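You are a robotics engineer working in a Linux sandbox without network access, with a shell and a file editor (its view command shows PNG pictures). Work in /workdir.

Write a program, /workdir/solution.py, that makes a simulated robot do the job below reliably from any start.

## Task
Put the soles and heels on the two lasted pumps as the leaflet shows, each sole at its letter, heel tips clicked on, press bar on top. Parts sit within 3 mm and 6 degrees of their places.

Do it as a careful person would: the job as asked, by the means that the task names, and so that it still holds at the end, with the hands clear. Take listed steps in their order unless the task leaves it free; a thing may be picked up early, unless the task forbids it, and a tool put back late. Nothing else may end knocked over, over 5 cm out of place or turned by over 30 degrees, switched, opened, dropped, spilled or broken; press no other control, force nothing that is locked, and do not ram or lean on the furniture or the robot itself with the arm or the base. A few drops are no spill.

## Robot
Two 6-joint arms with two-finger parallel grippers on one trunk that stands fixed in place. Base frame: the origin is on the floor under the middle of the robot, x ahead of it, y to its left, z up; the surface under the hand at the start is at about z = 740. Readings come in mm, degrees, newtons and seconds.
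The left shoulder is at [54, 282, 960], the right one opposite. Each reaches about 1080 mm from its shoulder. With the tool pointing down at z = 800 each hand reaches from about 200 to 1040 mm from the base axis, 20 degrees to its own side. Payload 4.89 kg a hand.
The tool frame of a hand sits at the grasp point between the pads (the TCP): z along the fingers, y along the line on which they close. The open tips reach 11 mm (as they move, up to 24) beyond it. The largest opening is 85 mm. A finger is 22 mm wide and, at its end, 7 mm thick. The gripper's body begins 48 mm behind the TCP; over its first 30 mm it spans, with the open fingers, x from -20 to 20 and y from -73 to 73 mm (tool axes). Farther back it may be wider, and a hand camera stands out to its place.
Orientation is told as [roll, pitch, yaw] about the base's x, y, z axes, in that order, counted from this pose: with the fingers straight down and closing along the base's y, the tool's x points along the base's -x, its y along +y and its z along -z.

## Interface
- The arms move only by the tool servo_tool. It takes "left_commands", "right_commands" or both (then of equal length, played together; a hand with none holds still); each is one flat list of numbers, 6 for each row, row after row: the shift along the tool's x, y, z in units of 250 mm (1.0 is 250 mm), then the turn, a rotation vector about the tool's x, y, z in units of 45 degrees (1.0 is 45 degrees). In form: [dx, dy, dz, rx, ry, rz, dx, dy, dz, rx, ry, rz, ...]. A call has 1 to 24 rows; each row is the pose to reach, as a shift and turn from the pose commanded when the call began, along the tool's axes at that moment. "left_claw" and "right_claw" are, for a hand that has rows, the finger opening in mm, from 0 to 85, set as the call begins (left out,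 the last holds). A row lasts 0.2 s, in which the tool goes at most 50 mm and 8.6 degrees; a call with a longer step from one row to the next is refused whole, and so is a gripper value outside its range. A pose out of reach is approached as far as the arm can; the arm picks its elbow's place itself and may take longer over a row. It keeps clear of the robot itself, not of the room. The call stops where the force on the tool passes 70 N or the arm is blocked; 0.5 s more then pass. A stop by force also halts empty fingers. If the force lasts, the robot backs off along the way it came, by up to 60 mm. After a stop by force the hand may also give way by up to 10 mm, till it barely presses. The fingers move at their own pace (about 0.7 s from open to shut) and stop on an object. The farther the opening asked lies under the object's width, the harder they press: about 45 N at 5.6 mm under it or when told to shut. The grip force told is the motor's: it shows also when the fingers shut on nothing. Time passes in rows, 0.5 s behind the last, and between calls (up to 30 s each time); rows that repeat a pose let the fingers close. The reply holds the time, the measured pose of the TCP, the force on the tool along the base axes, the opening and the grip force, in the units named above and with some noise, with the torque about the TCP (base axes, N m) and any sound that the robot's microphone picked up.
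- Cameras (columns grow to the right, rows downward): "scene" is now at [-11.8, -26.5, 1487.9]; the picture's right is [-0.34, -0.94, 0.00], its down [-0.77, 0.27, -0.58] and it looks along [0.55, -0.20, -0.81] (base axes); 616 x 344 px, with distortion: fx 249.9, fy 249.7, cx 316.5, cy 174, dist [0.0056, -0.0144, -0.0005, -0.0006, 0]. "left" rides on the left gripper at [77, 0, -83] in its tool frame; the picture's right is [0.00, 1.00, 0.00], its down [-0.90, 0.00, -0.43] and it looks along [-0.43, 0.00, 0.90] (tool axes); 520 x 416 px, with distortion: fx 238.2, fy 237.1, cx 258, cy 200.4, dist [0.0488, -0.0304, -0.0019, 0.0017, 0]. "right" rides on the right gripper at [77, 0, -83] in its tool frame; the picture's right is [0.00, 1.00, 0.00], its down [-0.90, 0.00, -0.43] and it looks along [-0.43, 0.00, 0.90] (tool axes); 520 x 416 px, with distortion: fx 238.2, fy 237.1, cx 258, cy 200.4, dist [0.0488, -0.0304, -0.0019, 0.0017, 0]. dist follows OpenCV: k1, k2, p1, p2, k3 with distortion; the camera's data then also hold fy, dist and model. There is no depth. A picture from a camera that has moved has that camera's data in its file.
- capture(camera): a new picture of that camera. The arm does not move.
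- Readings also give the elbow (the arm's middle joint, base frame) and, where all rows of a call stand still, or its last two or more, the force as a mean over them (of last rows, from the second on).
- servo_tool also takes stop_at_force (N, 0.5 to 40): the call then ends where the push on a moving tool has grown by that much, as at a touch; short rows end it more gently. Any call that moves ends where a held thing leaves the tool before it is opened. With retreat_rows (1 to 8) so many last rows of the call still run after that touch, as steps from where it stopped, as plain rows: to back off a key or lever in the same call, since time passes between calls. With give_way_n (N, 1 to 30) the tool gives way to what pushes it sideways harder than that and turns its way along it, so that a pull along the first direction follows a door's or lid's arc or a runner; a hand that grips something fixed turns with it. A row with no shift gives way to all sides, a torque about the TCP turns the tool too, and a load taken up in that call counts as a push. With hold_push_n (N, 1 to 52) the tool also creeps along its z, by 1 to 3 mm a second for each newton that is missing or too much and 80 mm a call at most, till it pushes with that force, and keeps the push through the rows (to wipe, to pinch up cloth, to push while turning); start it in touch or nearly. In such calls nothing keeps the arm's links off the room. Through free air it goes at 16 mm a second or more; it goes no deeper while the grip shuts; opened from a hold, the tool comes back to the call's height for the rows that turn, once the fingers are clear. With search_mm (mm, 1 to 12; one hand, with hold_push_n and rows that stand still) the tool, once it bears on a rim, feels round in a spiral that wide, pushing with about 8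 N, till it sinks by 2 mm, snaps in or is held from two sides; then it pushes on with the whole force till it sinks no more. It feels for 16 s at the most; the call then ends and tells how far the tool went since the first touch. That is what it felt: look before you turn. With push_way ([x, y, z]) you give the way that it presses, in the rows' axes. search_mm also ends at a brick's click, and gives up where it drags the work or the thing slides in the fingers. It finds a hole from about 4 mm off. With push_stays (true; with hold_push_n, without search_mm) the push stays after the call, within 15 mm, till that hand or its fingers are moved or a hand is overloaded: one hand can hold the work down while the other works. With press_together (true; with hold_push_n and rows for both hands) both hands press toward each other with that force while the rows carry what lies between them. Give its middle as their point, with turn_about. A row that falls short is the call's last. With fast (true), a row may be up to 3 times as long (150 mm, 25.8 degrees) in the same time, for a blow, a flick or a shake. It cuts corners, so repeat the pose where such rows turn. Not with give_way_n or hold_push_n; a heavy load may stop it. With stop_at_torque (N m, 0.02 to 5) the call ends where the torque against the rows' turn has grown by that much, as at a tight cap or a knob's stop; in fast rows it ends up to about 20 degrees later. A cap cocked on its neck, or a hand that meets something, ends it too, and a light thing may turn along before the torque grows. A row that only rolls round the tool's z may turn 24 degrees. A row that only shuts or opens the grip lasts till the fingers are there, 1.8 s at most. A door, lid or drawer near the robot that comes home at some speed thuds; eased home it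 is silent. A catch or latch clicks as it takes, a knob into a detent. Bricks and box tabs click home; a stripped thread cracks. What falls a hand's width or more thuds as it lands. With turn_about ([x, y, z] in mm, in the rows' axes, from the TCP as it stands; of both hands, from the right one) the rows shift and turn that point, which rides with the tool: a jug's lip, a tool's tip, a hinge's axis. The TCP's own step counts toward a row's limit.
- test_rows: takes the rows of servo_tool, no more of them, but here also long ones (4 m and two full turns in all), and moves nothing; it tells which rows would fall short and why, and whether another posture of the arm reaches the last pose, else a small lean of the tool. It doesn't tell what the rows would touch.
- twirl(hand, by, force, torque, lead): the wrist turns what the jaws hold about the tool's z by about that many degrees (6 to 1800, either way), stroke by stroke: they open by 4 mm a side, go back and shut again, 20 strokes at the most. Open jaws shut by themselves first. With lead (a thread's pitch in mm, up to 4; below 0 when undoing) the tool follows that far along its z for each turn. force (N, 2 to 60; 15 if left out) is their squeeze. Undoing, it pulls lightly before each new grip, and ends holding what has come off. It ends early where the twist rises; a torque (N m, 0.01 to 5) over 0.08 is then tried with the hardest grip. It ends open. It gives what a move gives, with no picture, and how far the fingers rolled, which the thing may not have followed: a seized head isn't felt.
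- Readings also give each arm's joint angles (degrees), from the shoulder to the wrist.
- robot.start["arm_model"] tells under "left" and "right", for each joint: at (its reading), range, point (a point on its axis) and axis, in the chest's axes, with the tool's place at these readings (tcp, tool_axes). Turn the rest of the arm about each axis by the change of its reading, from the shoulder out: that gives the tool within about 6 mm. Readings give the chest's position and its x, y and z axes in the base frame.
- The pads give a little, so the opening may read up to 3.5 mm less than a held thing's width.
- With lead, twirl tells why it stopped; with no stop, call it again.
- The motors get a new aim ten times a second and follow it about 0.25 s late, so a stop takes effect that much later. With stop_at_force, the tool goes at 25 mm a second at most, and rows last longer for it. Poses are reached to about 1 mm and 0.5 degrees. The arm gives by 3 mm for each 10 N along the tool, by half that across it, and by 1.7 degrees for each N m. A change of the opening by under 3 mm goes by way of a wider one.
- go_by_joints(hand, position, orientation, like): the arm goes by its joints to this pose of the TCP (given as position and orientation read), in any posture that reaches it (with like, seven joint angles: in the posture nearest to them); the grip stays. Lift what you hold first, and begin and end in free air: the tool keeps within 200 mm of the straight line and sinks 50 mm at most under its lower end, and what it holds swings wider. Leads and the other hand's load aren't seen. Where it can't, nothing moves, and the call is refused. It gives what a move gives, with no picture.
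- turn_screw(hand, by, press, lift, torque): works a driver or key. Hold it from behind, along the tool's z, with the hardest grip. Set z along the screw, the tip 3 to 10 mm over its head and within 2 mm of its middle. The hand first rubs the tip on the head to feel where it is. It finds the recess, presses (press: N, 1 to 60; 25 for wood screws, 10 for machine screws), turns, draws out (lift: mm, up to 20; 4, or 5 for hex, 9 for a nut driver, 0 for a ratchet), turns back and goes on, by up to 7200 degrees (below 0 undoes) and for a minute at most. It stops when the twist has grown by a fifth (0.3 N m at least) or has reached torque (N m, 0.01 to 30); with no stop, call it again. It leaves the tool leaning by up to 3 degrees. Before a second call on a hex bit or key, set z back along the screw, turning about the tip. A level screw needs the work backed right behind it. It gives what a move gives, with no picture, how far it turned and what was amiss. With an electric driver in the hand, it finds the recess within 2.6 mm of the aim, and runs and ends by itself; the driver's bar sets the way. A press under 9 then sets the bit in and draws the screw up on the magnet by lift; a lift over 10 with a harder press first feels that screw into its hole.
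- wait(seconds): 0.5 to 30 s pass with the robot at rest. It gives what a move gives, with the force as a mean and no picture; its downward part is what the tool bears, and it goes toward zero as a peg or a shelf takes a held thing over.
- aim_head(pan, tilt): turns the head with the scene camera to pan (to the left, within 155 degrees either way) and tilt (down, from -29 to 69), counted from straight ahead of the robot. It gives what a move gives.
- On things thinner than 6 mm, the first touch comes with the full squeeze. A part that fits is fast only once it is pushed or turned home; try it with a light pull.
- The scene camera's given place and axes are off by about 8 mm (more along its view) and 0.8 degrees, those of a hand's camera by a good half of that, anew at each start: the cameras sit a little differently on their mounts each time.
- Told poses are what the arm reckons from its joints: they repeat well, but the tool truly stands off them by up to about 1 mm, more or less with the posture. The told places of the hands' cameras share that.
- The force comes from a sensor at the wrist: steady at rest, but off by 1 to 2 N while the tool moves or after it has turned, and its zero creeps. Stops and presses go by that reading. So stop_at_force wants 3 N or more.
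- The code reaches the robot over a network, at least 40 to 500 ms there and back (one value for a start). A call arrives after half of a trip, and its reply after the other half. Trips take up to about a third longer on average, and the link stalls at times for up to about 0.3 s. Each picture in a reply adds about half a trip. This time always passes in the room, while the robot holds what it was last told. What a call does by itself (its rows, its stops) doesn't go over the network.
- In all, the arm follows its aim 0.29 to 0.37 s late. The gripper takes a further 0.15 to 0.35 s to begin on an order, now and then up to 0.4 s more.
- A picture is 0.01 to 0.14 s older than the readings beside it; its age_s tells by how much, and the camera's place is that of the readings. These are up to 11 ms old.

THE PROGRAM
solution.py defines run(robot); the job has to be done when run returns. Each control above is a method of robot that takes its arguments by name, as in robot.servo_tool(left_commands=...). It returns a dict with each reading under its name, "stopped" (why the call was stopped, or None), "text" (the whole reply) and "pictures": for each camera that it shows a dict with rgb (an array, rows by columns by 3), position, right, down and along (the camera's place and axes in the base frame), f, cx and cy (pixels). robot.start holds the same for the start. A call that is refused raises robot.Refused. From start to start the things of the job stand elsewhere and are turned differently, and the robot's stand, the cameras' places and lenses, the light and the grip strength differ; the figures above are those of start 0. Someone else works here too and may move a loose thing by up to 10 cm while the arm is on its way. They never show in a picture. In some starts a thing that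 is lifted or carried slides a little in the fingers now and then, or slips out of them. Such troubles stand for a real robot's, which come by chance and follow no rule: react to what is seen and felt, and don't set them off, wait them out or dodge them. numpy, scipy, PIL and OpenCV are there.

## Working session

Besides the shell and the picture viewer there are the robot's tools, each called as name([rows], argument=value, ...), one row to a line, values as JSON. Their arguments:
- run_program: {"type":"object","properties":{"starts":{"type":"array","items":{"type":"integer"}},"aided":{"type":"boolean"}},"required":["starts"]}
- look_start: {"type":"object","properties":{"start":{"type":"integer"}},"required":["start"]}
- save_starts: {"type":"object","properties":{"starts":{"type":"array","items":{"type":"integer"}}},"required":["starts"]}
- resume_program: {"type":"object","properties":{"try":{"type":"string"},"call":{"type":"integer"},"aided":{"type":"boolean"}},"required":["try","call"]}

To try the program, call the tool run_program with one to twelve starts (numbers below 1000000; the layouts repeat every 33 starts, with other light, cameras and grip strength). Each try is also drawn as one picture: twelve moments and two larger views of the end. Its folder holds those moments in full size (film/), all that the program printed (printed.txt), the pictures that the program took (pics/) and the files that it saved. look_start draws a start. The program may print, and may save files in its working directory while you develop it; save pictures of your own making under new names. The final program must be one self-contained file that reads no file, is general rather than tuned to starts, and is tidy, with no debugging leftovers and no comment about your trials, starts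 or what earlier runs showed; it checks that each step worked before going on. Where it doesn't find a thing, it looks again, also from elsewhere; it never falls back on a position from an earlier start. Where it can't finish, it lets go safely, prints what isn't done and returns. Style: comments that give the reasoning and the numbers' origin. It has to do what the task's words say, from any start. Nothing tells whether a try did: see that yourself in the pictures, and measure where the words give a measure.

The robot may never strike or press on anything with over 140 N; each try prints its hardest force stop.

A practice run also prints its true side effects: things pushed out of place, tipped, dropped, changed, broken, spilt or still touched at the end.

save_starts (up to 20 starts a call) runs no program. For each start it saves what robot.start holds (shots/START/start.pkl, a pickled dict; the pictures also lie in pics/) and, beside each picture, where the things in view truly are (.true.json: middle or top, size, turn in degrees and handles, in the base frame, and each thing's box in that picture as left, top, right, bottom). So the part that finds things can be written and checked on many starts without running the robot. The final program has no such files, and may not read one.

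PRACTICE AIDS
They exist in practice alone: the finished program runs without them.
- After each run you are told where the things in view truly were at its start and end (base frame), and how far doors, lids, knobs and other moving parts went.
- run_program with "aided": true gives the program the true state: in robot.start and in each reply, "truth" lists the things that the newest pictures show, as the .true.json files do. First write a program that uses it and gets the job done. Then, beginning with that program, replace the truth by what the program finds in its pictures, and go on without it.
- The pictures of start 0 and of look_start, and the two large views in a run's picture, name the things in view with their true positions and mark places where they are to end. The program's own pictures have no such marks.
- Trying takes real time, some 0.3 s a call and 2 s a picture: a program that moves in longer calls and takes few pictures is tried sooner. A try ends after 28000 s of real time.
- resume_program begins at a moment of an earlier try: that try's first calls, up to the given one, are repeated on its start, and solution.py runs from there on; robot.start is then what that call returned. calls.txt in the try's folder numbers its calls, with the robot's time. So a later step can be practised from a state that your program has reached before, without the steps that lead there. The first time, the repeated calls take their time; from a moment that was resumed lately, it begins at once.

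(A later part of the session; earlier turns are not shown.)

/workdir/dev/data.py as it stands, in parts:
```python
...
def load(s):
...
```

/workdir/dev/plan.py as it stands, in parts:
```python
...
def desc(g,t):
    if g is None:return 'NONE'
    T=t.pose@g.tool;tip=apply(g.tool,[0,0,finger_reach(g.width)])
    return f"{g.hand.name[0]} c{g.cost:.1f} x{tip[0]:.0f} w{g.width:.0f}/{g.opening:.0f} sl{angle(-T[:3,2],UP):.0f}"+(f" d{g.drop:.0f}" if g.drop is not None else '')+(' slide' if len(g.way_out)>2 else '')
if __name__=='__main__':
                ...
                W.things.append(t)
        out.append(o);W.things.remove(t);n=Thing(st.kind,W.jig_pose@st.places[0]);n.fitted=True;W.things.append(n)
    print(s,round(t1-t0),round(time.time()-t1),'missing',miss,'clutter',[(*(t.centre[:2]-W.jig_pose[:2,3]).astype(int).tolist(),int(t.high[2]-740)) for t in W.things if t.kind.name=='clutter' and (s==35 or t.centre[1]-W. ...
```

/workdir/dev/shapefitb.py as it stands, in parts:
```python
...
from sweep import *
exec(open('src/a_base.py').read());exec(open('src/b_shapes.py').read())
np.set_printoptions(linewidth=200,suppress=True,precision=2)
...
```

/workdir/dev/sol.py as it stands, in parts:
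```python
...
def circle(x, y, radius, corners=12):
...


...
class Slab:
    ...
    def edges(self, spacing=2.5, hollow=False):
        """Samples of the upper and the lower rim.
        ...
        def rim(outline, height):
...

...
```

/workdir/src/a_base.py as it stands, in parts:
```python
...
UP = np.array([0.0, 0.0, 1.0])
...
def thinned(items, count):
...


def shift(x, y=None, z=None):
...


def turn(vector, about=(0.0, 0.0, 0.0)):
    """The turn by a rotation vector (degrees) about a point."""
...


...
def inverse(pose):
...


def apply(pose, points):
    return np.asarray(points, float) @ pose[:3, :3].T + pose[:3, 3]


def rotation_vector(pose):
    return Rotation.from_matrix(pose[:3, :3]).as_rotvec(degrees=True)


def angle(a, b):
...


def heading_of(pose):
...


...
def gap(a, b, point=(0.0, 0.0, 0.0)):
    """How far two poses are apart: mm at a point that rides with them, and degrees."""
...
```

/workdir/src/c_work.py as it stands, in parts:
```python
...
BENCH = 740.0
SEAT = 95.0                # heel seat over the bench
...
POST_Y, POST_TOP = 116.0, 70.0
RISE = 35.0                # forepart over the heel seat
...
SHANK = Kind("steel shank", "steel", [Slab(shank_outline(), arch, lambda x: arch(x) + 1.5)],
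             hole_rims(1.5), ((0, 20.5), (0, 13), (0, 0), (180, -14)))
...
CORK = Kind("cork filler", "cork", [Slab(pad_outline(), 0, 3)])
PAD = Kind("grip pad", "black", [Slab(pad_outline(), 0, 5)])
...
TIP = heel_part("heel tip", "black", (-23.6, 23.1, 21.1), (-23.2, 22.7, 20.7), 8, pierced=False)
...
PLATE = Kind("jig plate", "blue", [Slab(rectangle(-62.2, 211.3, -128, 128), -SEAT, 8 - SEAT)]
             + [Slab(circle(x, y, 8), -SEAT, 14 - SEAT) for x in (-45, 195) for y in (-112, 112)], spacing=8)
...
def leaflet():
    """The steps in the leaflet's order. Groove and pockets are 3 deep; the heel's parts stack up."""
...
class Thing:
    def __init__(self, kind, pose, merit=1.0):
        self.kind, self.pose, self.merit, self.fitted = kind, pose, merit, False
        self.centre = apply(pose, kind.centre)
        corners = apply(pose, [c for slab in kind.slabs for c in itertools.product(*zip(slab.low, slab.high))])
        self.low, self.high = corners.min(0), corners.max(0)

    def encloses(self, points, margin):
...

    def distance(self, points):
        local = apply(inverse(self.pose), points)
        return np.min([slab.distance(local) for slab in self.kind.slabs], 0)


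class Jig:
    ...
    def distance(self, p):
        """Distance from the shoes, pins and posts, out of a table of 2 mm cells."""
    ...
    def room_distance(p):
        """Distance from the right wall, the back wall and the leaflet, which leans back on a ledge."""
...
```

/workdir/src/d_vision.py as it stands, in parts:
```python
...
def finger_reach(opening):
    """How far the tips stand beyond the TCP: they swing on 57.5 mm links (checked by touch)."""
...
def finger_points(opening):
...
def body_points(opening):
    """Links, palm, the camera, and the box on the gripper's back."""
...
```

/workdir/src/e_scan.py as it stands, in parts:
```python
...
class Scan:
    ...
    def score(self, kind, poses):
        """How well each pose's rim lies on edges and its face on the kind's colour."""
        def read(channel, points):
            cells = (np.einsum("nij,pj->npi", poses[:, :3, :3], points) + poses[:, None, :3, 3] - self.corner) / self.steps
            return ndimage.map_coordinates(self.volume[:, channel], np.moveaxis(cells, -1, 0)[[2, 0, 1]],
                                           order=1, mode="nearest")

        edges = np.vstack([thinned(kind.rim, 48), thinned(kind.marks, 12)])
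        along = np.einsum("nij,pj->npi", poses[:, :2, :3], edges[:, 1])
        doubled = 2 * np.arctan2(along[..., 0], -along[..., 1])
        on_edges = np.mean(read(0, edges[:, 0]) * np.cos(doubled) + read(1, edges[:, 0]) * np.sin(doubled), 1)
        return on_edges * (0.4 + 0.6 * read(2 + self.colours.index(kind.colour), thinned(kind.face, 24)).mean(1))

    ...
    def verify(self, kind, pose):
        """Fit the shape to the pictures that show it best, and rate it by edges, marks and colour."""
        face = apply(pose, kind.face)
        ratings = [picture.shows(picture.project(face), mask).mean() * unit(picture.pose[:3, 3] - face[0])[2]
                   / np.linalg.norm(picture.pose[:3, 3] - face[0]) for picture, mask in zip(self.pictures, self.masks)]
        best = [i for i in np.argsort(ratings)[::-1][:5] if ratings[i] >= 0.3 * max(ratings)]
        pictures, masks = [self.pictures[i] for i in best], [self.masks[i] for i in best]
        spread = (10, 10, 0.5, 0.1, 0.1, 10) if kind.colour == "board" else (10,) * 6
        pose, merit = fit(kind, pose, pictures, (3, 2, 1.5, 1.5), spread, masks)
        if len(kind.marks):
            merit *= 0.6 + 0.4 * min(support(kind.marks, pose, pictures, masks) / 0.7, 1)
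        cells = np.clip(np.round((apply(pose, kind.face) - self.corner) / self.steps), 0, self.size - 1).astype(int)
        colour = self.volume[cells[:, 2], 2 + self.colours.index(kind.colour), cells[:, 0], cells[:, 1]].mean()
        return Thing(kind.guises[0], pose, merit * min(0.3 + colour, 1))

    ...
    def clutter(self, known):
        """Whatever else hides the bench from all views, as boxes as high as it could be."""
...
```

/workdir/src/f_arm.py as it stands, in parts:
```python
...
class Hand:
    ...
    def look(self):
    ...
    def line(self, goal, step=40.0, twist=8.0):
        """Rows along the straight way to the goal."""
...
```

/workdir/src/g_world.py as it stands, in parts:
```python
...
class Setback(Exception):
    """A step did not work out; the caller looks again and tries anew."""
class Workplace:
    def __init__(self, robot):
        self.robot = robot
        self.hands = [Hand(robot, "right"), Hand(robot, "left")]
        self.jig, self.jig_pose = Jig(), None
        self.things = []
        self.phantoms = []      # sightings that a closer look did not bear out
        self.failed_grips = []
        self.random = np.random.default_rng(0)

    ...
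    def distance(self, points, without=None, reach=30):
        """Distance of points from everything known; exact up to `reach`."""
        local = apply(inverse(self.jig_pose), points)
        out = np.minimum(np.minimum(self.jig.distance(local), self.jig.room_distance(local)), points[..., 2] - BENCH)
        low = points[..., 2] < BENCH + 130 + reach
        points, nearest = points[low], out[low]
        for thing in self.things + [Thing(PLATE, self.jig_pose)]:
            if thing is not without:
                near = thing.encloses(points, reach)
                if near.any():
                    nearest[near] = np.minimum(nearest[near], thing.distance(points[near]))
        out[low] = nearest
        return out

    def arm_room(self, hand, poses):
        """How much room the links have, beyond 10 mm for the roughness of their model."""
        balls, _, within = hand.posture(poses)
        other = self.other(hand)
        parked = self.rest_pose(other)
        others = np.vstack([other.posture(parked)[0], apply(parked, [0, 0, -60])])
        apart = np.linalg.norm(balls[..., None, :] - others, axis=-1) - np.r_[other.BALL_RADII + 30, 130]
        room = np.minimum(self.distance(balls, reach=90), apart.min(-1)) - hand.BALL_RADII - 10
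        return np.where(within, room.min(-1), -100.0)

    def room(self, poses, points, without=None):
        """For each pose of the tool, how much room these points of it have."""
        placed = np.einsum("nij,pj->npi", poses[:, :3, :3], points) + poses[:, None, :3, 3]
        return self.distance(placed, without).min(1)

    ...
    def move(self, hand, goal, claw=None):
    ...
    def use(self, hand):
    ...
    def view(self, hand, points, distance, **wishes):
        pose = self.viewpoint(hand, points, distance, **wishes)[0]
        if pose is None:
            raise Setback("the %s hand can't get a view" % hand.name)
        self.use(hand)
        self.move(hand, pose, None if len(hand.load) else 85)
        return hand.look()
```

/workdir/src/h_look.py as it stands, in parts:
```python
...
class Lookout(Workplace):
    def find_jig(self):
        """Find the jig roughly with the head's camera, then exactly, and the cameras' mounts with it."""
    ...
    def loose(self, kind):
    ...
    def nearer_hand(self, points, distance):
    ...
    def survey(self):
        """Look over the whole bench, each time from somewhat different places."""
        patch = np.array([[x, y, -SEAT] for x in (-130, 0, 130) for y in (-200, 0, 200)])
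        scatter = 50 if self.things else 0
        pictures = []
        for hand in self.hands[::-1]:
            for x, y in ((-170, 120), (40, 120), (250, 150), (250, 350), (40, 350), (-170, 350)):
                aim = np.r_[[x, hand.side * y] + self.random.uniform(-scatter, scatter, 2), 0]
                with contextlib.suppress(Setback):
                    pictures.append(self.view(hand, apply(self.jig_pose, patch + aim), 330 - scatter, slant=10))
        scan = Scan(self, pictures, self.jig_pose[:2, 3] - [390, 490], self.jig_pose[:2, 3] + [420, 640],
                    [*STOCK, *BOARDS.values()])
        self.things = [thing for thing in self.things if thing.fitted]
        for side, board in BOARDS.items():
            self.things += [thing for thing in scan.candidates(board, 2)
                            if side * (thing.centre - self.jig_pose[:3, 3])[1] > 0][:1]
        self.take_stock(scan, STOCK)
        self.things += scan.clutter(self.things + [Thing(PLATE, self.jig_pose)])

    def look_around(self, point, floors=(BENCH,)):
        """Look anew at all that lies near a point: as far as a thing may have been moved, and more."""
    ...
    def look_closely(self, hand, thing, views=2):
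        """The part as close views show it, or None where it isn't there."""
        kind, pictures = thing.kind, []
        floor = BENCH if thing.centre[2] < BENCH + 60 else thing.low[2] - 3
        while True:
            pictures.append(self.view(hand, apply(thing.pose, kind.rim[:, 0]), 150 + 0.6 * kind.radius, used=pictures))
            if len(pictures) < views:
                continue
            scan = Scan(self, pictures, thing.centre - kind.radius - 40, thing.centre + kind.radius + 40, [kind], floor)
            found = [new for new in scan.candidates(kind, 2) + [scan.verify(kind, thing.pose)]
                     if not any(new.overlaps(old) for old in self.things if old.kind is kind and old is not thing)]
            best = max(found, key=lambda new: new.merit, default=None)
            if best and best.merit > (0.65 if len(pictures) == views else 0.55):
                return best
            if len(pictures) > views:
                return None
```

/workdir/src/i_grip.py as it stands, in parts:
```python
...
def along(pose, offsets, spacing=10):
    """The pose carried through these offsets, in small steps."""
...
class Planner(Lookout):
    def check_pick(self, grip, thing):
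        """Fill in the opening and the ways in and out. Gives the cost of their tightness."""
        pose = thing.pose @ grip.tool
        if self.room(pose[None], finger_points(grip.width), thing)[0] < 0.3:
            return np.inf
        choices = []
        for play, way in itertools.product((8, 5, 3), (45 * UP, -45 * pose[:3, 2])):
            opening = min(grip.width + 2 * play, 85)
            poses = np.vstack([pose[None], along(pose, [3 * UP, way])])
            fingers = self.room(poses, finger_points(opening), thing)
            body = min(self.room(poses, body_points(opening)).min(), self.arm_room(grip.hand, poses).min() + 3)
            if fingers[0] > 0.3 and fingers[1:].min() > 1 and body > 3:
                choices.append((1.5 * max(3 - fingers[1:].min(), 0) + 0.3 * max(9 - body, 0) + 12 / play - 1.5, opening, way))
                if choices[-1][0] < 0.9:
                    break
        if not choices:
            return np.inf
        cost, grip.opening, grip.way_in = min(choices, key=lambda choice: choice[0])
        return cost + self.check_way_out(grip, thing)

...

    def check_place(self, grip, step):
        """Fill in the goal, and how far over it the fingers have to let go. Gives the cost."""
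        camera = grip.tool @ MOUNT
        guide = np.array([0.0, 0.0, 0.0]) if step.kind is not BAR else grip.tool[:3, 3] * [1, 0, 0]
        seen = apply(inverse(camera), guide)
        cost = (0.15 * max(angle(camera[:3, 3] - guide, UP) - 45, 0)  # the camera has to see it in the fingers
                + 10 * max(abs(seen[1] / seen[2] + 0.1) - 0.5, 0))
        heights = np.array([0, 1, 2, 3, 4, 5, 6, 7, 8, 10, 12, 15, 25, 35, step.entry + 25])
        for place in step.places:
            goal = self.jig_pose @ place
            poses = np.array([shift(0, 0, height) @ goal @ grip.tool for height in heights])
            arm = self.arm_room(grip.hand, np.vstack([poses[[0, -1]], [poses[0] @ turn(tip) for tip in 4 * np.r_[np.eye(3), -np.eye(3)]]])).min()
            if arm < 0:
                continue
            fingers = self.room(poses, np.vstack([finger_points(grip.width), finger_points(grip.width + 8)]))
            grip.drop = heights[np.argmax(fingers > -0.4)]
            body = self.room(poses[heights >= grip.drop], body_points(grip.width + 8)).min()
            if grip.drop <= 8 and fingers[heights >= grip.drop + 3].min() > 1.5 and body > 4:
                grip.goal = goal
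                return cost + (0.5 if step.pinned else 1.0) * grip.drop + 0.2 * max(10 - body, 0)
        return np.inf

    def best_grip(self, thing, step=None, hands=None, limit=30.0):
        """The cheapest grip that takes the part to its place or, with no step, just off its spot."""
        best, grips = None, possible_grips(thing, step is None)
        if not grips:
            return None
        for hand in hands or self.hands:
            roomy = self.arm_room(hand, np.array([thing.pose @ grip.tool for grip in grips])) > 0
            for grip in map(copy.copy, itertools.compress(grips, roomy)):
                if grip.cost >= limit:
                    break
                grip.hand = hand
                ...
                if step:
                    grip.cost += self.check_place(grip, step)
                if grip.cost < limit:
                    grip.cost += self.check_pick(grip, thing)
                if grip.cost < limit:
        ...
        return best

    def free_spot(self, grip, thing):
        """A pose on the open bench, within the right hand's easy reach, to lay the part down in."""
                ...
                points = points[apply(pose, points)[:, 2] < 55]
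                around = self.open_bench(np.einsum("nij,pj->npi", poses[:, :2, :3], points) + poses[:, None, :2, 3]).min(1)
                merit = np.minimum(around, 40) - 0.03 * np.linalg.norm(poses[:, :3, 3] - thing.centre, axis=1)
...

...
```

```bash
cd /workdir && python - <<'EOF'
import re
s=open('src/a_base.py').read()
s=s.replace('''def apply(pose, points):
    return np.asarray(points, float) @ pose[:3, :3].T + pose[:3, 3]
''','''def apply(pose, points):
    return np.asarray(points, float) @ pose[:3, :3].T + pose[:3, 3]


def apply_each(poses, points):
    return points @ np.ascontiguousarray(poses[:, :3, :3].swapaxes(1, 2)) + poses[:, None, :3, 3]
''')
open('src/a_base.py','w').write(s)
s=open('src/e_scan.py').read()
s=s.replace('''(np.einsum("nij,pj->npi", poses[:, :3, :3], points) + poses[:, None, :3, 3] - self.corner)''','(apply_each(poses, points) - self.corner)')
s=s.replace('''np.einsum("nij,pj->npi", poses[:, :2, :3], edges[:, 1])''','apply_each(poses, edges[:, 1]) - poses[:, None, :3, 3]')
open('src/e_scan.py','w').write(s)
s=open('src/g_world.py').read()
s=s.replace('''        placed = np.einsum("nij,pj->npi", poses[:, :3, :3], points) + poses[:, None, :3, 3]
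        return self.distance(placed, without).min(1)''','''        return self.distance(apply_each(poses, points), without).min(1)''')
i=s.index("        local = apply(inverse(self.jig_pose), points)\n        out");j=s.index("    def arm_room")
s=s[:i]+'''        shape, points = points.shape[:-1], points.reshape(-1, 3)
        local = apply(inverse(self.jig_pose), points)
        out = np.minimum(self.jig.room_distance(local), points[:, 2] - BENCH)
        low = np.flatnonzero(local[:, 2] < POST_TOP + 10 + reach)
        if len(low):
            points, local = points[low], local[low]
            near = (np.abs(local[:, 0] - 95) < 125 + reach) & (np.abs(local[:, 1]) < 120 + reach)
            out[low[near]] = np.minimum(out[low[near]], self.jig.distance(local[near]))
            first, last = points.min(0) - reach, points.max(0) + reach
            for thing in self.things:
                if thing is not without and np.all(thing.low < last) and np.all(thing.high > first):
                    near = thing.encloses(points, reach)
                    if near.any():
                        out[low[near]] = np.minimum(out[low[near]], thing.distance(points[near], reach))
        return out.reshape(shape)

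'''+s[j:]
open('src/g_world.py','w').write(s)
s=open('src/c_work.py').read()
s=s.replace('''    def distance(self, points):
        local = apply(inverse(self.pose), points)
        return np.min([slab.distance(local) for slab in self.kind.slabs], 0)
''','''    def distance(self, points, reach=30):
        local = apply(inverse(self.pose), points)
        first, last = local.min(0) - reach, local.max(0) + reach
        return np.min([slab.distance(local) for slab in self.kind.slabs
                       if slab is self.kind.body or np.all(slab.low < last) and np.all(slab.high > first)], 0)
''')
open('src/c_work.py','w').write(s)
s=open('src/h_look.py').read()
s=s.replace("self.things = [thing for thing in self.things if thing.fitted]\n        for side","self.things = [thing for thing in self.things if thing.fitted] + [Thing(PLATE, self.jig_pose)]\n        for side").replace("scan.clutter(self.things + [Thing(PLATE, self.jig_pose)])","scan.clutter(self.things)")
open('src/h_look.py','w').write(s)
s=open('src/i_grip.py').read()
s=s.replace("self.things + [Thing(PLATE, self.jig_pose)]","self.things").replace('''np.einsum("nij,pj->npi", poses[:, :2, :3], points) + poses[:, None, :2, 3]''','apply_each(poses, points)[..., :2]')
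i=s.index("    def check_pick");j=s.index("    def check_place")
s=s[:i]+'''    def ways_out(self, thing):
        """Ways to lift the part, with costs: straight up, or first aside from under a shoe or a ledge."""
        skin = thinned(thing.kind.skin, 80)
        near_jig = self.jig.distance(apply(inverse(self.jig_pose) @ thing.pose, skin)).min() < 70
        top = UP * (max(BENCH + SEAT + RISE - thing.low[2], 50) if near_jig else 50)
        ways = []
        for reach in (0, 20, 45, 80, 120):
            for aside, rise in itertools.product(circle(0, 0, reach, 16 if reach else 1), (8, 18)):
                way = [rise * UP, np.r_[aside, rise], np.r_[aside, 0] + top]
                room = self.room(along(thing.pose, way), skin, thing)
                # It may brush along what it leans on at first.
                ways.append((reach / 30 + 1.5 * max(-room[:2].min(), 0) + 1.5 * max(3 - room[2:].min(), 0), way))
        return [way for way in sorted(ways, key=lambda way: way[0])[:12] if way[0] < 14]

    def check_pick(self, grip, thing, ways_out):
        """Fill in the opening and the ways in and out. Gives the cost of their tightness."""
        def body_room(poses, opening):
            return min(self.room(poses, body_points(opening)).min(), self.arm_room(grip.hand, poses).min() + 3)

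        pose, choices = thing.pose @ grip.tool, []
        for play, way in itertools.product((8, 5, 3), (45 * UP, -45 * pose[:3, 2])):
            opening = min(grip.width + 2 * play, 85)
            poses = np.vstack([pose[None], along(pose, [3 * UP, way])])
            fingers = self.room(poses, finger_points(opening), thing)
            if fingers[0] > 0.3 and fingers[1:].min() > 1 and (body := body_room(poses, opening)) > 3:
                cost = 1.5 * max(3 - fingers[1:].min(), 0) + 0.3 * max(9 - body, 0) + 12 / play - 1.5
                choices.append((cost, opening, way))
                if cost < 0.9:
                    break
        if choices:
            cost, grip.opening, grip.way_in = min(choices, key=lambda choice: choice[0])
            gripper = np.vstack([finger_points(grip.width)[::2], body_points(grip.width)])
            for further, grip.way_out in ways_out:
                poses = along(pose, grip.way_out, 15)
                if self.arm_room(grip.hand, poses).min() > 0 and self.room(poses, gripper, thing).min() > 2:
                    return cost + further
        return np.inf

'''+s[j:]
s=s.replace('''        if not grips:
            return None
        for hand in hands or self.hands:
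            roomy = self.arm_room(hand, np.array([thing.pose @ grip.tool for grip in grips])) > 0
''','''        ways_out = self.ways_out(thing)
        if not grips or not ways_out:
            return None
        poses, widths = thing.pose @ np.array([grip.tool for grip in grips]), np.array([grip.width for grip in grips])
        for hand in hands or self.hands:
            roomy = self.arm_room(hand, poses) > 0
            for width in set(widths):
                for points, least in ((body_points(width)[::3], 3), (finger_points(width + 6), 0.3)):
                    some = roomy & (widths == width)
                    roomy[some] = self.room(poses[some], points, thing) > least
''').replace("self.check_pick(grip, thing)","self.check_pick(grip, thing, ways_out)").replace("                if grip.cost >= limit:\n","                if grip.cost + ways_out[0][0] >= limit:\n").replace("                if grip.cost < limit:\n                    grip.cost += self.check_pick","                if grip.cost + ways_out[0][0] < limit:\n                    grip.cost += self.check_pick")
open('src/i_grip.py','w').write(s)
EOF
./build.sh; cd dev; sed -i "s/' slide' if len(g.way_out)>2/' slide' if np.abs(g.way_out[1][:2]).max()>1/; s/        out.append(o);W/        out+=[o]*(g is None or g.cost>6 or '=>' in o);W/" plan.py; export OMP_NUM_THREADS=1 OPENBLAS_NUM_THREADS=1; timeout 400 python -u plan.py 45 54 52 > /tmp/o1 2>&1 & timeout 400 python -u plan.py 53 65 35; wait; cat /tmp/o1
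```

```text
45 18 11 missing [] clutter [] 
    shank NONE => r c9.8 x60 w2/18 sl35 to [ 471. -169.  787.] 90
Traceback (most recent call last):
  File "/workdir/dev/plan.py", line 21, in <module>
    g=W.best_grip(t,st);o=st.kind.name.split()[-1]+' '+desc(g,t)
                                                       ~~~~^^^^^
  File "/workdir/dev/plan.py", line 6, in desc
    return f"{g.hand.name[0]} c{g.cost:.1f} x{tip[0]:.0f} w{g.width:.0f}/{g.opening:.0f} sl{angle(-T[:3,2],UP):.0f}"+(f" d{g.drop:.0f}" if g.drop is not None else '')+(' slide' if np.abs(g.way_out[1][:2]).max()>1 else '')
                                                                         ^^^^^^^^^^^^^^^
TypeError: unsupported format string passed to NoneType.__format__Traceback (most recent call last):
  File "/workdir/dev/plan.py", line 29, in <module>
    out+=[o]*(g is None or g.cost>6 or '=>' in o);W.things.remove(t);n=Thing(st.kind,W.jig_pose@st.places[0]);n.fitted=True;W.things.append(n)
         ~~~^^~~~~~~~~~~~~~~~~~~~~~~~~~~~~~~~~~~~
TypeError: can't multiply sequence by non-int of type 'numpy.bool'
```

```bash
cd /workdir && python - <<'EOF'
s=open('src/i_grip.py').read()
s=s.replace('''                    grip.cost += self.check_pick(grip, thing, ways_out)
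                if grip.cost < limit:
                    best, limit = grip, grip.cost - 0.2
''','''                    grip.cost += self.check_pick(grip, thing, ways_out)
                    if grip.cost < limit:
                        best, limit = grip, grip.cost - 0.2
''').replace("(0.5 if step.pinned else 1.0) * grip.drop","(1.0 if step.kind in (SHANK, CORK, PAD) else 0.5) * grip.drop")
open('src/i_grip.py','w').write(s)
s=open('src/g_world.py').read()
s=s.replace('''        self.move(hand, pose, None if len(hand.load) else 85)
''','''        self.move(hand, pose)
        if hand.claw < 85:
            hand.play([hand.aim], 85)
''')
open('src/g_world.py','w').write(s)
s=open('src/c_work.py').read()
s=s.replace('''        self.kind, self.pose, self.merit, self.fitted = kind, pose, merit, False
''','''        self.kind, self.guise, self.pose, self.merit, self.fitted = kind.guises[0], kind, pose, merit, False
''')
open('src/c_work.py','w').write(s)
s=open('src/e_scan.py').read()
s=s.replace("Thing(kind.guises[0], pose, merit * min","Thing(kind, pose, merit * min")
open('src/e_scan.py','w').write(s)
s=open('src/h_look.py').read()
s=s.replace("scan.verify(kind, thing.pose)","scan.verify(thing.guise, thing.pose)")
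open('src/h_look.py','w').write(s)
EOF
cat > src/j_job.py <<'EOF'
# ------------------------------------------------------------------------------------------------
# The job
# ------------------------------------------------------------------------------------------------

class Cobbler(Planner):
    def __init__(self, robot):
        super().__init__(robot)
        self.steps = leaflet()
        self.holding = None  # the thing in a hand, and its grip

    def locate(self, step):
        """The loose part for this step. Of twins, the one that lies more to the shoe's side."""
        if not self.loose(step.kind):
            self.survey()
        if not self.loose(step.kind):
            raise Setback("no %s is to be seen" % step.kind.name)
        return max(self.loose(step.kind), key=lambda thing: step.side * thing.centre[1])

    def confirm(self, hand, thing):
        new = self.look_closely(hand, thing)
        self.things.remove(thing)
        if new is None:
            self.phantoms.append(thing)
            self.look_around(thing.centre)
            raise Setback("the %s is not where it was seen" % thing.kind.name)
        self.things.append(new)
        return new

    def plan(self, thing, step):
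        """A grip that puts the part on or, if there is no good one, a grip to move it to open bench."""
        grip = step and self.best_grip(thing, step)
        if not grip or grip.cost > 10:
            grip = self.best_grip(thing, limit=grip.cost - 7 if grip else 40) or grip
        return grip

    def take(self, thing, step):
        """Look at the part with the hand that will take it, since the arms' errors differ, and take it."""
        looked = []
        while True:
            grip = self.plan(thing, step)
            hand = grip.hand if grip else self.nearer_hand(apply(thing.pose, thing.kind.skin), 200)
            if hand in looked:
                break
            thing = self.confirm(hand, thing)
            looked.append(hand)
        if not grip:
            raise Setback("the fingers can't get at the " + thing.kind.name)
        self.pick(thing, grip)
        return grip

    def pick(self, thing, grip):
        hand, pose = grip.hand, thing.pose @ grip.tool
        above = shift(grip.way_in) @ pose
        self.use(hand)
        self.move(hand, above, grip.opening)
        self.failed_grips.append((thing.kind, grip))
        stopped = (hand.play(hand.line(shift(grip.way_in / 6) @ pose, 4), stop_at_force=6)
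                   or hand.play(hand.line(pose, 1.5), stop_at_force=6))
        if stopped and gap(hand.pose, pose)[0] > 2:
            hand.play(hand.line(above))
            raise Setback("the fingers met something over the " + thing.kind.name)
        hand.play([hand.aim], grip.width - 10)
        if not -4.5 < hand.opening - grip.width < 3:
            hand.play([hand.aim], grip.opening)
            hand.play(hand.line(above))
            raise Setback("the fingers did not close on the %s as they should" % thing.kind.name)
        self.things.remove(thing)
        self.holding = thing, grip
        hand.load = apply(inverse(grip.tool), thing.kind.skin)
        hand.play(list(along(hand.aim, grip.way_out[:1], 4)) + list(along(hand.aim, grip.way_out, 15)[1:]))
        self.sight()
        self.failed_grips.pop()

    def check_hold(self):
        thing, grip = self.holding
        if grip.hand.opening < grip.width - 6:
            self.holding, grip.hand.load = None, grip.hand.load[:0]
            raise Setback("the %s slipped out" % thing.kind.name)

    def sight(self):
        """See how the part sits in the fingers. Gives how far that is from what was thought."""
        self.check_hold()
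        thing, grip = self.holding
        kind, picture = thing.kind, grip.hand.look()
        best = -1, None
        for slide, pitch in itertools.product((0, -4, 4, -9, 9), (0, -10, 10, -22, 22)):
            slip = shift(slide, 0, 0) @ turn([0, pitch, 0], UP * finger_reach(grip.width))
            pose, share = fit(kind, picture.tool @ slip @ inverse(grip.tool), [picture], (6, 4, 2.5, 1.5, 1.5),
                              (3, 3, 2, 3, 3, 3))
            best = max(best, (share, pose), key=lambda trial: trial[0])
            if share > 0.6:
                break
        if best[0] < 0.35:
            raise Setback("the %s is not to be made out in the fingers" % kind.name)
        before, grip.tool = grip.tool, inverse(best[1]) @ picture.tool
        grip.hand.load = apply(inverse(grip.tool), kind.skin)
        return gap(inverse(before), inverse(grip.tool))

    def let_go(self, rise):
        thing, grip = self.holding
        hand = grip.hand
        hand.play([hand.aim], grip.width + 8)
        self.holding, hand.load = None, hand.load[:0]
        hand.play([shift(0, 0, height) @ hand.aim for height in (2, 6, 14, 30, rise)])

    def lay_down(self):
        thing, grip = self.holding
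        hand, spot = grip.hand, self.free_spot(grip, thing)
        self.move(hand, shift(0, 0, 30) @ spot @ grip.tool)
        self.check_hold()
        (hand.play(hand.line(shift(0, 0, 6) @ spot @ grip.tool, 4), stop_at_force=5)
         or hand.play(hand.line(spot @ grip.tool, 1.5), stop_at_force=5))
        self.let_go(50)
        self.things.append(Thing(thing.kind, spot))

    def put_on(self, step):
        grip = self.holding[1]
        hand = grip.hand

        def at(height):
            return shift(0, 0, height) @ grip.goal @ grip.tool

        def height():
            return (hand.pose @ inverse(grip.tool))[2, 3] - grip.goal[2, 3]

        self.move(hand, at(step.entry + 30))
        self.sight()
        for attempt in range(3):
            hand.play(hand.line(at(step.entry + 10)) + [at(step.entry + 10)])
            self.sight()
            hand.play(hand.line(at(max(step.entry, grip.drop) + 3), 4))
            stopped = hand.play(hand.line(at(max(step.entry - 8, -2)), 1.2), stop_at_force=7)
            if not stopped or height() < max(step.entry - 4, grip.drop + 2):
                break
        else:
            raise Setback("the %s doesn't go on" % step.kind.name)
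        if step.entry > 12:
            self.sight()
        if not stopped and step.entry - 8 > grip.drop + 3:
            stopped = hand.play(hand.line(shift(0, 0, grip.drop + 3 - height()) @ hand.aim, 2.5), stop_at_force=10)
        if not stopped:
            hand.play(hand.line(shift(0, 0, -2.5 - height()) @ hand.aim, 1.2), stop_at_force=5)
        if step.kind is TIP:
            for push in (10, 20, 30, 40, 50):
                hand.play([hand.aim] * 4, hold_push_n=push, push_way=(-UP @ hand.aim[:3, :3]).tolist())
                hand.aim = hand.pose
                if "click" in hand.reply["text"]:
                    break
        self.let_go(45)

    def inspect(self, step, hand, goal):
        pictures = []
        step.thing = Thing(step.kind, goal)
        step.thing.fitted = True
        self.things.append(step.thing)
        for _ in range(2):
            pictures.append(self.view(hand, apply(goal, step.kind.rim[:, 0]), 150 + 0.5 * step.kind.radius, used=pictures))
        pose, share = fit(step.kind, goal, pictures)
        return inverse(goal) @ pose, share

    def do(self, step):
        for _ in range(4):
            try:
                if self.holding:
                    self.lay_down()
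                grip = self.take(self.locate(step), step)
                if grip.goal is not None:
                    self.put_on(step)
                    self.inspect(step, grip.hand, grip.goal)
                    return
            except Setback as trouble:
                print("%s: %s" % (step.name, trouble))

    def work(self):
        self.find_jig()
        self.survey()
        for step in self.steps:
            self.do(step)
        for hand in self.hands:
            self.use(hand)


def run(robot):
    Cobbler(robot).work()
EOF
cat > dev/trace.py <<'EOF'

# ---- dev wrapper: log and record ----
import pickle as _pk, time as _tm, traceback as _tb
_LOG=[];_REC=[]
def _f(v,n=1):return '('+' '.join(f'{x:.{n}f}' for x in np.ravel(v))+')'
def _p(T):return _f(T[:3,3])+_f(rotation_vector(T))
def _t(t):return f'{t.kind.name} {t.merit:.2f}{_f(t.centre,0)}h{heading_of(t.pose):.0f} t{angle(t.pose[:3,2],UP):.0f}' if t else 'None'
def _log(*a):_LOG.append(f'{len(_REC)} '+' '.join(str(x) for x in a))
_print=print
def print(*a):_log('PRINT',*a);_print(*a)
def _g(g):
    if not g:return 'None'
    return f"{g.hand.name[0]} c{g.cost:.1f} tip{_f(apply(g.tool,[0,0,finger_reach(g.width)]))} z{_f(g.tool[:3,2],2)} x{_f(g.tool[:3,0],1)} w{g.width:.0f}/{g.opening:.0f} drop {g.drop} out{_f(g.way_out[1],0)}"
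def _wrap(cls,name,after=None,before=None):
    f=getattr(cls,name,None)
    if f is None:return
    def g(*a,**k):
        m=before(*a,**k) if before else None
        r=f(*a,**k)
        if after:after(r,m,*a,**k)
        return r
    setattr(cls,name,g)
_W=[]
def _play(r,m,h,poses,claw=None,**o):
    if not(o or r or (claw is not None and len(poses)==1 and claw<85)):return
    W=_W[0];x=''
    if W.holding and W.holding[1].goal is not None:g=W.holding[1];x='part'+_p(inverse(g.goal)@h.pose@inverse(g.tool))
    _log('   play',h.name[0],len(poses),'claw %.0f'%claw if claw is not None else '',*[f'{k[:9]}={v}' for k,v in o.items() if k!='push_way'],'STOP '+r[:60] if r else '','off'+_f(h.pose[:3,3]-poses[-1][:3,3]),'F'+_f(h.force),'w',h.opening,x,*[f'{k}={v}' for k,v in h.reply.items() if 'sound' in k or 'heard' in k])
_wrap(Hand,'play',_play)
_wrap(Cobbler,'__init__',lambda r,m,W,*a:_W.insert(0,W))
_wrap(Cobbler,'find_jig',lambda r,m,W:_log('jig',_p(W.jig_pose),*[_p(h.mount_error)+_f(h.offset) for h in W.hands]))
_wrap(Cobbler,'survey',lambda r,m,W:_log('survey',' | '.join(_t(t) for t in W.things if not t.fitted and t.kind.name!='clutter')))
_wrap(Cobbler,'look_around',lambda r,m,W,*a,**k:_log('around',' | '.join(_t(t) for t in W.things if t not in m)),lambda W,*a,**k:list(W.things))
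_wrap(Cobbler,'do',None,lambda W,s:_log('STEP',s.name,round(_tm.process_time())))
_wrap(Cobbler,'look_closely',lambda r,m,W,h,t,**k:_log(' close',h.name[0],_t(r)))
_wrap(Cobbler,'pick',None,lambda W,t,g:_log(' pick',_g(g)))
_wrap(Cobbler,'free_spot',lambda r,m,*a:_log(' spot',_p(r)))
_fit=fit;_last=[0,0]
def fit(*a,**k):
    r=_fit(*a,**k);_last[0]=max(_last[0],r[1]);_last[1]+=1;return r
def _s0(W,*a,**k):_last[:]=[0,0];return W.holding[1].tool
_wrap(Cobbler,'sight',lambda r,m,W,*a,**k:_log('  sight %.2f/%d'%tuple(_last),_p(m@inverse(W.holding[1].tool)),getattr(W,'note','')),_s0)
_wrap(Cobbler,'inspect',lambda r,m,W,s,*a:_log(' inspect',_p(r[0]),round(r[1],2)))
class _Spy:
    def __init__(s,r):s._r=r
    def __getattr__(s,n):
        f=getattr(s._r,n)
        if n in('start','Refused'):return f
        def g(**k):
            r=f(**k);c=dict(r)
            if c.get('pictures'):c['pictures']={a:dict(b,rgb=cv2.imencode('.png',b['rgb'],[cv2.IMWRITE_PNG_COMPRESSION,1])[1]) for a,b in c['pictures'].items()}
            _REC.append((n,k,c));return r
        return g
_run=run
def run(robot):
    try:_run(_Spy(robot))
    except Exception:
        _LOG.append(_tb.format_exc());raise
    finally:
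        open('log.txt','w').write('\n'.join(_LOG)+'\n')
        if not hasattr(robot,'replay'):_pk.dump((robot.start,_REC),open('rec.pkl','wb'))
EOF
./build.sh dev/trace.py; cd dev; sed -i "s/\[o\]\*(g is None/[o]*bool(g is None/" plan.py; export OMP_NUM_THREADS=1 OPENBLAS_NUM_THREADS=1; timeout 400 python -u plan.py 45 54 52 > /tmp/o1 2>&1 & timeout 400 python -u plan.py 53 65 35; wait; cat /tmp/o1
```

```text
53 20 14 missing [] clutter [] 
    shank r c7.9 x-8 w14/30 sl21 d6 | shank r c6.4 x10 w14/30 sl0 d6 | filler NONE => NONE | outsole r c20.0 x144 w73/85 sl36 d0 => r c7.8 x148 w73/85 sl36 to [ 403. -114.  747.] 11
65 22 17 missing [] clutter [] 
    shank NONE => r c9.5 x108 w2/18 sl24 slide to [ 458. -113.  787.] 90 | shank r c6.8 x10 w14/30 sl21 d6
35 20 10 missing [] clutter [(-75, 525, 110), (-76, 614, 48), (13, 524, 110), (68, 614, 110), (105, 522, 110)] 
    shank r c7.4 x14 w14/30 sl11 d5 | shank r c9.6 x2 w14/30 sl9 d6 | filler r c8.8 x-10 w40/56 sl0 d3 slide
45 19 16 missing [] clutter [] 
    shank r c6.8 x10 w14/30 sl21 d6 | shank NONE => r c9.8 x60 w2/18 sl35 to [ 471. -169.  787.] 90
54 20 15 missing [] clutter [] 
    shank r c13.3 x66 w14/30 sl36 d6 slide => r c4.1 x66 w14/30 sl36 slide to [421.  66. 756.] 20 | shank NONE => r c8.5 x-4 w14/24 sl26 to [ 367. -400.  754.] 20
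52 20 13 missing ['heel trim'] clutter [] 
    shank r c6.8 x10 w14/30 sl21 d6 | shank r c7.6 x6 w14/30 sl31 d6 | trim l c8.0 x12 w45/55 sl36 d1
```

run_program(starts=[36], aided=true)

```text
start 36: the program crashed; ended at 556 s after 278 calls; force stops 0; side effects: none; picture: runs/012_start36/film.png
truly, at the start (base frame, mm): steel shank middle [434.0, -73.0, 752.0], turned 80.0 degrees; cork filler middle [697.0, 59.0, 755.0], turned -88.0 degrees; left outsole middle [648.0, -19.0, 774.0], turned -88.0 degrees; grip pad middle [775.0, 61.0, 756.0], turned -88.0 degrees; heel block middle [353.0, 154.0, 748.0], turned -148.0 degrees; heel trim middle [602.0, 135.0, 756.0], turned -88.0 degrees; heel lift middle [766.0, 227.0, 746.0], turned -134.0 degrees; steel shank middle [669.0, -556.0, 761.0], turned 92.0 degrees; cork filler middle [702.0, -498.0, 755.0], turned -89.0 degrees; right outsole middle [650.0, -422.0, 774.0], turned -89.0 degrees; grip pad middle [780.0, -497.0, 756.0], turned -89.0 degrees; heel block middle [481.0, -588.0, 752.0], turned -15.0 degrees; heel trim middle [611.0, -578.0, 756.0], turned -89.0 degrees; heel lift middle [691.0, -663.0, 746.0], turned -22.0 degrees; press bar middle [402.0, -326.0, 758.0], turned -75.0 degrees; heel tip middle [770.0, 139.0, 758.0], turned -88.0 degrees
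truly, at the end (base frame, mm): steel shank middle [637.0, -164.0, 850.0], turned -90.0 degrees; cork filler middle [749.0, -158.0, 869.0], turned -90.0 degrees; left outsole middle [681.0, -158.0, 855.0], turned -90.0 degrees; grip pad middle [750.0, -159.0, 876.0], turned -92.0 degrees; heel block middle [353.0, 154.0, 748.0], turned -148.0 degrees; heel trim middle [602.0, 135.0, 756.0], turned -88.0 degrees; heel lift middle [766.0, 227.0, 746.0], turned -134.0 degrees; right outsole middle [681.0, -283.0, 855.0], turned -90.0 degrees; grip pad middle [750.0, -284.0, 878.0], turned -90.0 degrees; press bar middle [402.0, -326.0, 758.0], turned -75.0 degrees; heel tip middle [771.0, 139.0, 758.0], turned -88.0 degrees; brown polish tin middle [513.0, 300.0, 751.0], turned -90.0 degrees; black polish tin middle [513.0, 385.0, 751.0], turned -90.0 degrees; suede block middle [603.0, 300.0, 753.0], turned -90.0 degrees; horsehair brush middle [633.0, 385.0, 756.0], turned 0.0 degrees; parts board middle [647.0, 54.0, 765.0], turned -88.0 degrees
steel shank on pump R: the fingers did not close on the steel shank as they should
steel shank on pump R: the fingers did not close on the steel shank as they should
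steel shank on pump R: the fingers did not close on the steel shank as they should
steel shank on pump R: the fingers did not close on the steel shank as they should
Traceback (most recent call last):
  File "solution.py", line 1667, in run
    try:_run(_Spy(robot))
        ~~~~^^^^^^^^^^^^^
  File "solution.py", line 1611, in run
    Cobbler(robot).work()
    ~~~~~~~~~~~~~~~~~~~^^
  File "solution.py", line 1605, in work
    self.do(step)
    ~~~~~~~^^^^^^
  File "solution.py", line 1630, in g
    r=f(*a,**k)
  File "solution.py", line 1593, in do
    grip = self.take(self.locate(step), step)
  File "solution.py", line 1471, in take
    thing = self.confirm(hand, thing)
  File "solution.py", line 1447, in confirm
    new = self.look_closely(hand, thing)
  File "solution.py", line 1630, in g
    r=f(*a,**k)
  File "solution.py", line 1219, in look_closely
    pictures.append(self.view(hand, apply(thing.pose, kind.rim[:, 0]), 150 + 0.6 * kind.radius, used=pictures))
                    ~~~~~~~~~^^^^^^^^^^^^^^^^^^^^^^^^^^^^^^^^^^^^^^^^^^^^^^^^^^^^^^^^^^^^^^^^^^^^^^^^^^^^^^^^^
  File "solution.py", line 1129, in view
    self.move(hand, pose)
    ~~~~~~~~~^^^^^^^^^^^^
  File "solution.py", line 1079, in move
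    hand.regain()
    ~~~~~~~~~~~^^
  File "solution.py", line 930, in regain
    self.play(self.line(self.pose))
    ~~~~~~~~~^^^^^^^^^^^^^^^^^^^^^^
  File "solution.py", line 1630, in g
    r=f(*a,**k)
  File "solution.py", line 920, in play
    self.read(self.robot.servo_tool(**{self.name + "_commands": numbers.tolist()}, **options))
              ~~~~~~~~~~~~~~~~~~~~~^^^^^^^^^^^^^^^^^^^^^^^^^^^^^^^^^^^^^^^^^^^^^^^^^^^^^^^^^^
  File "solution.py", line 1661, in g
    r=f(**k);c=dict(r)
Refused: row 1 steps farther than a row can; nothing moved
```

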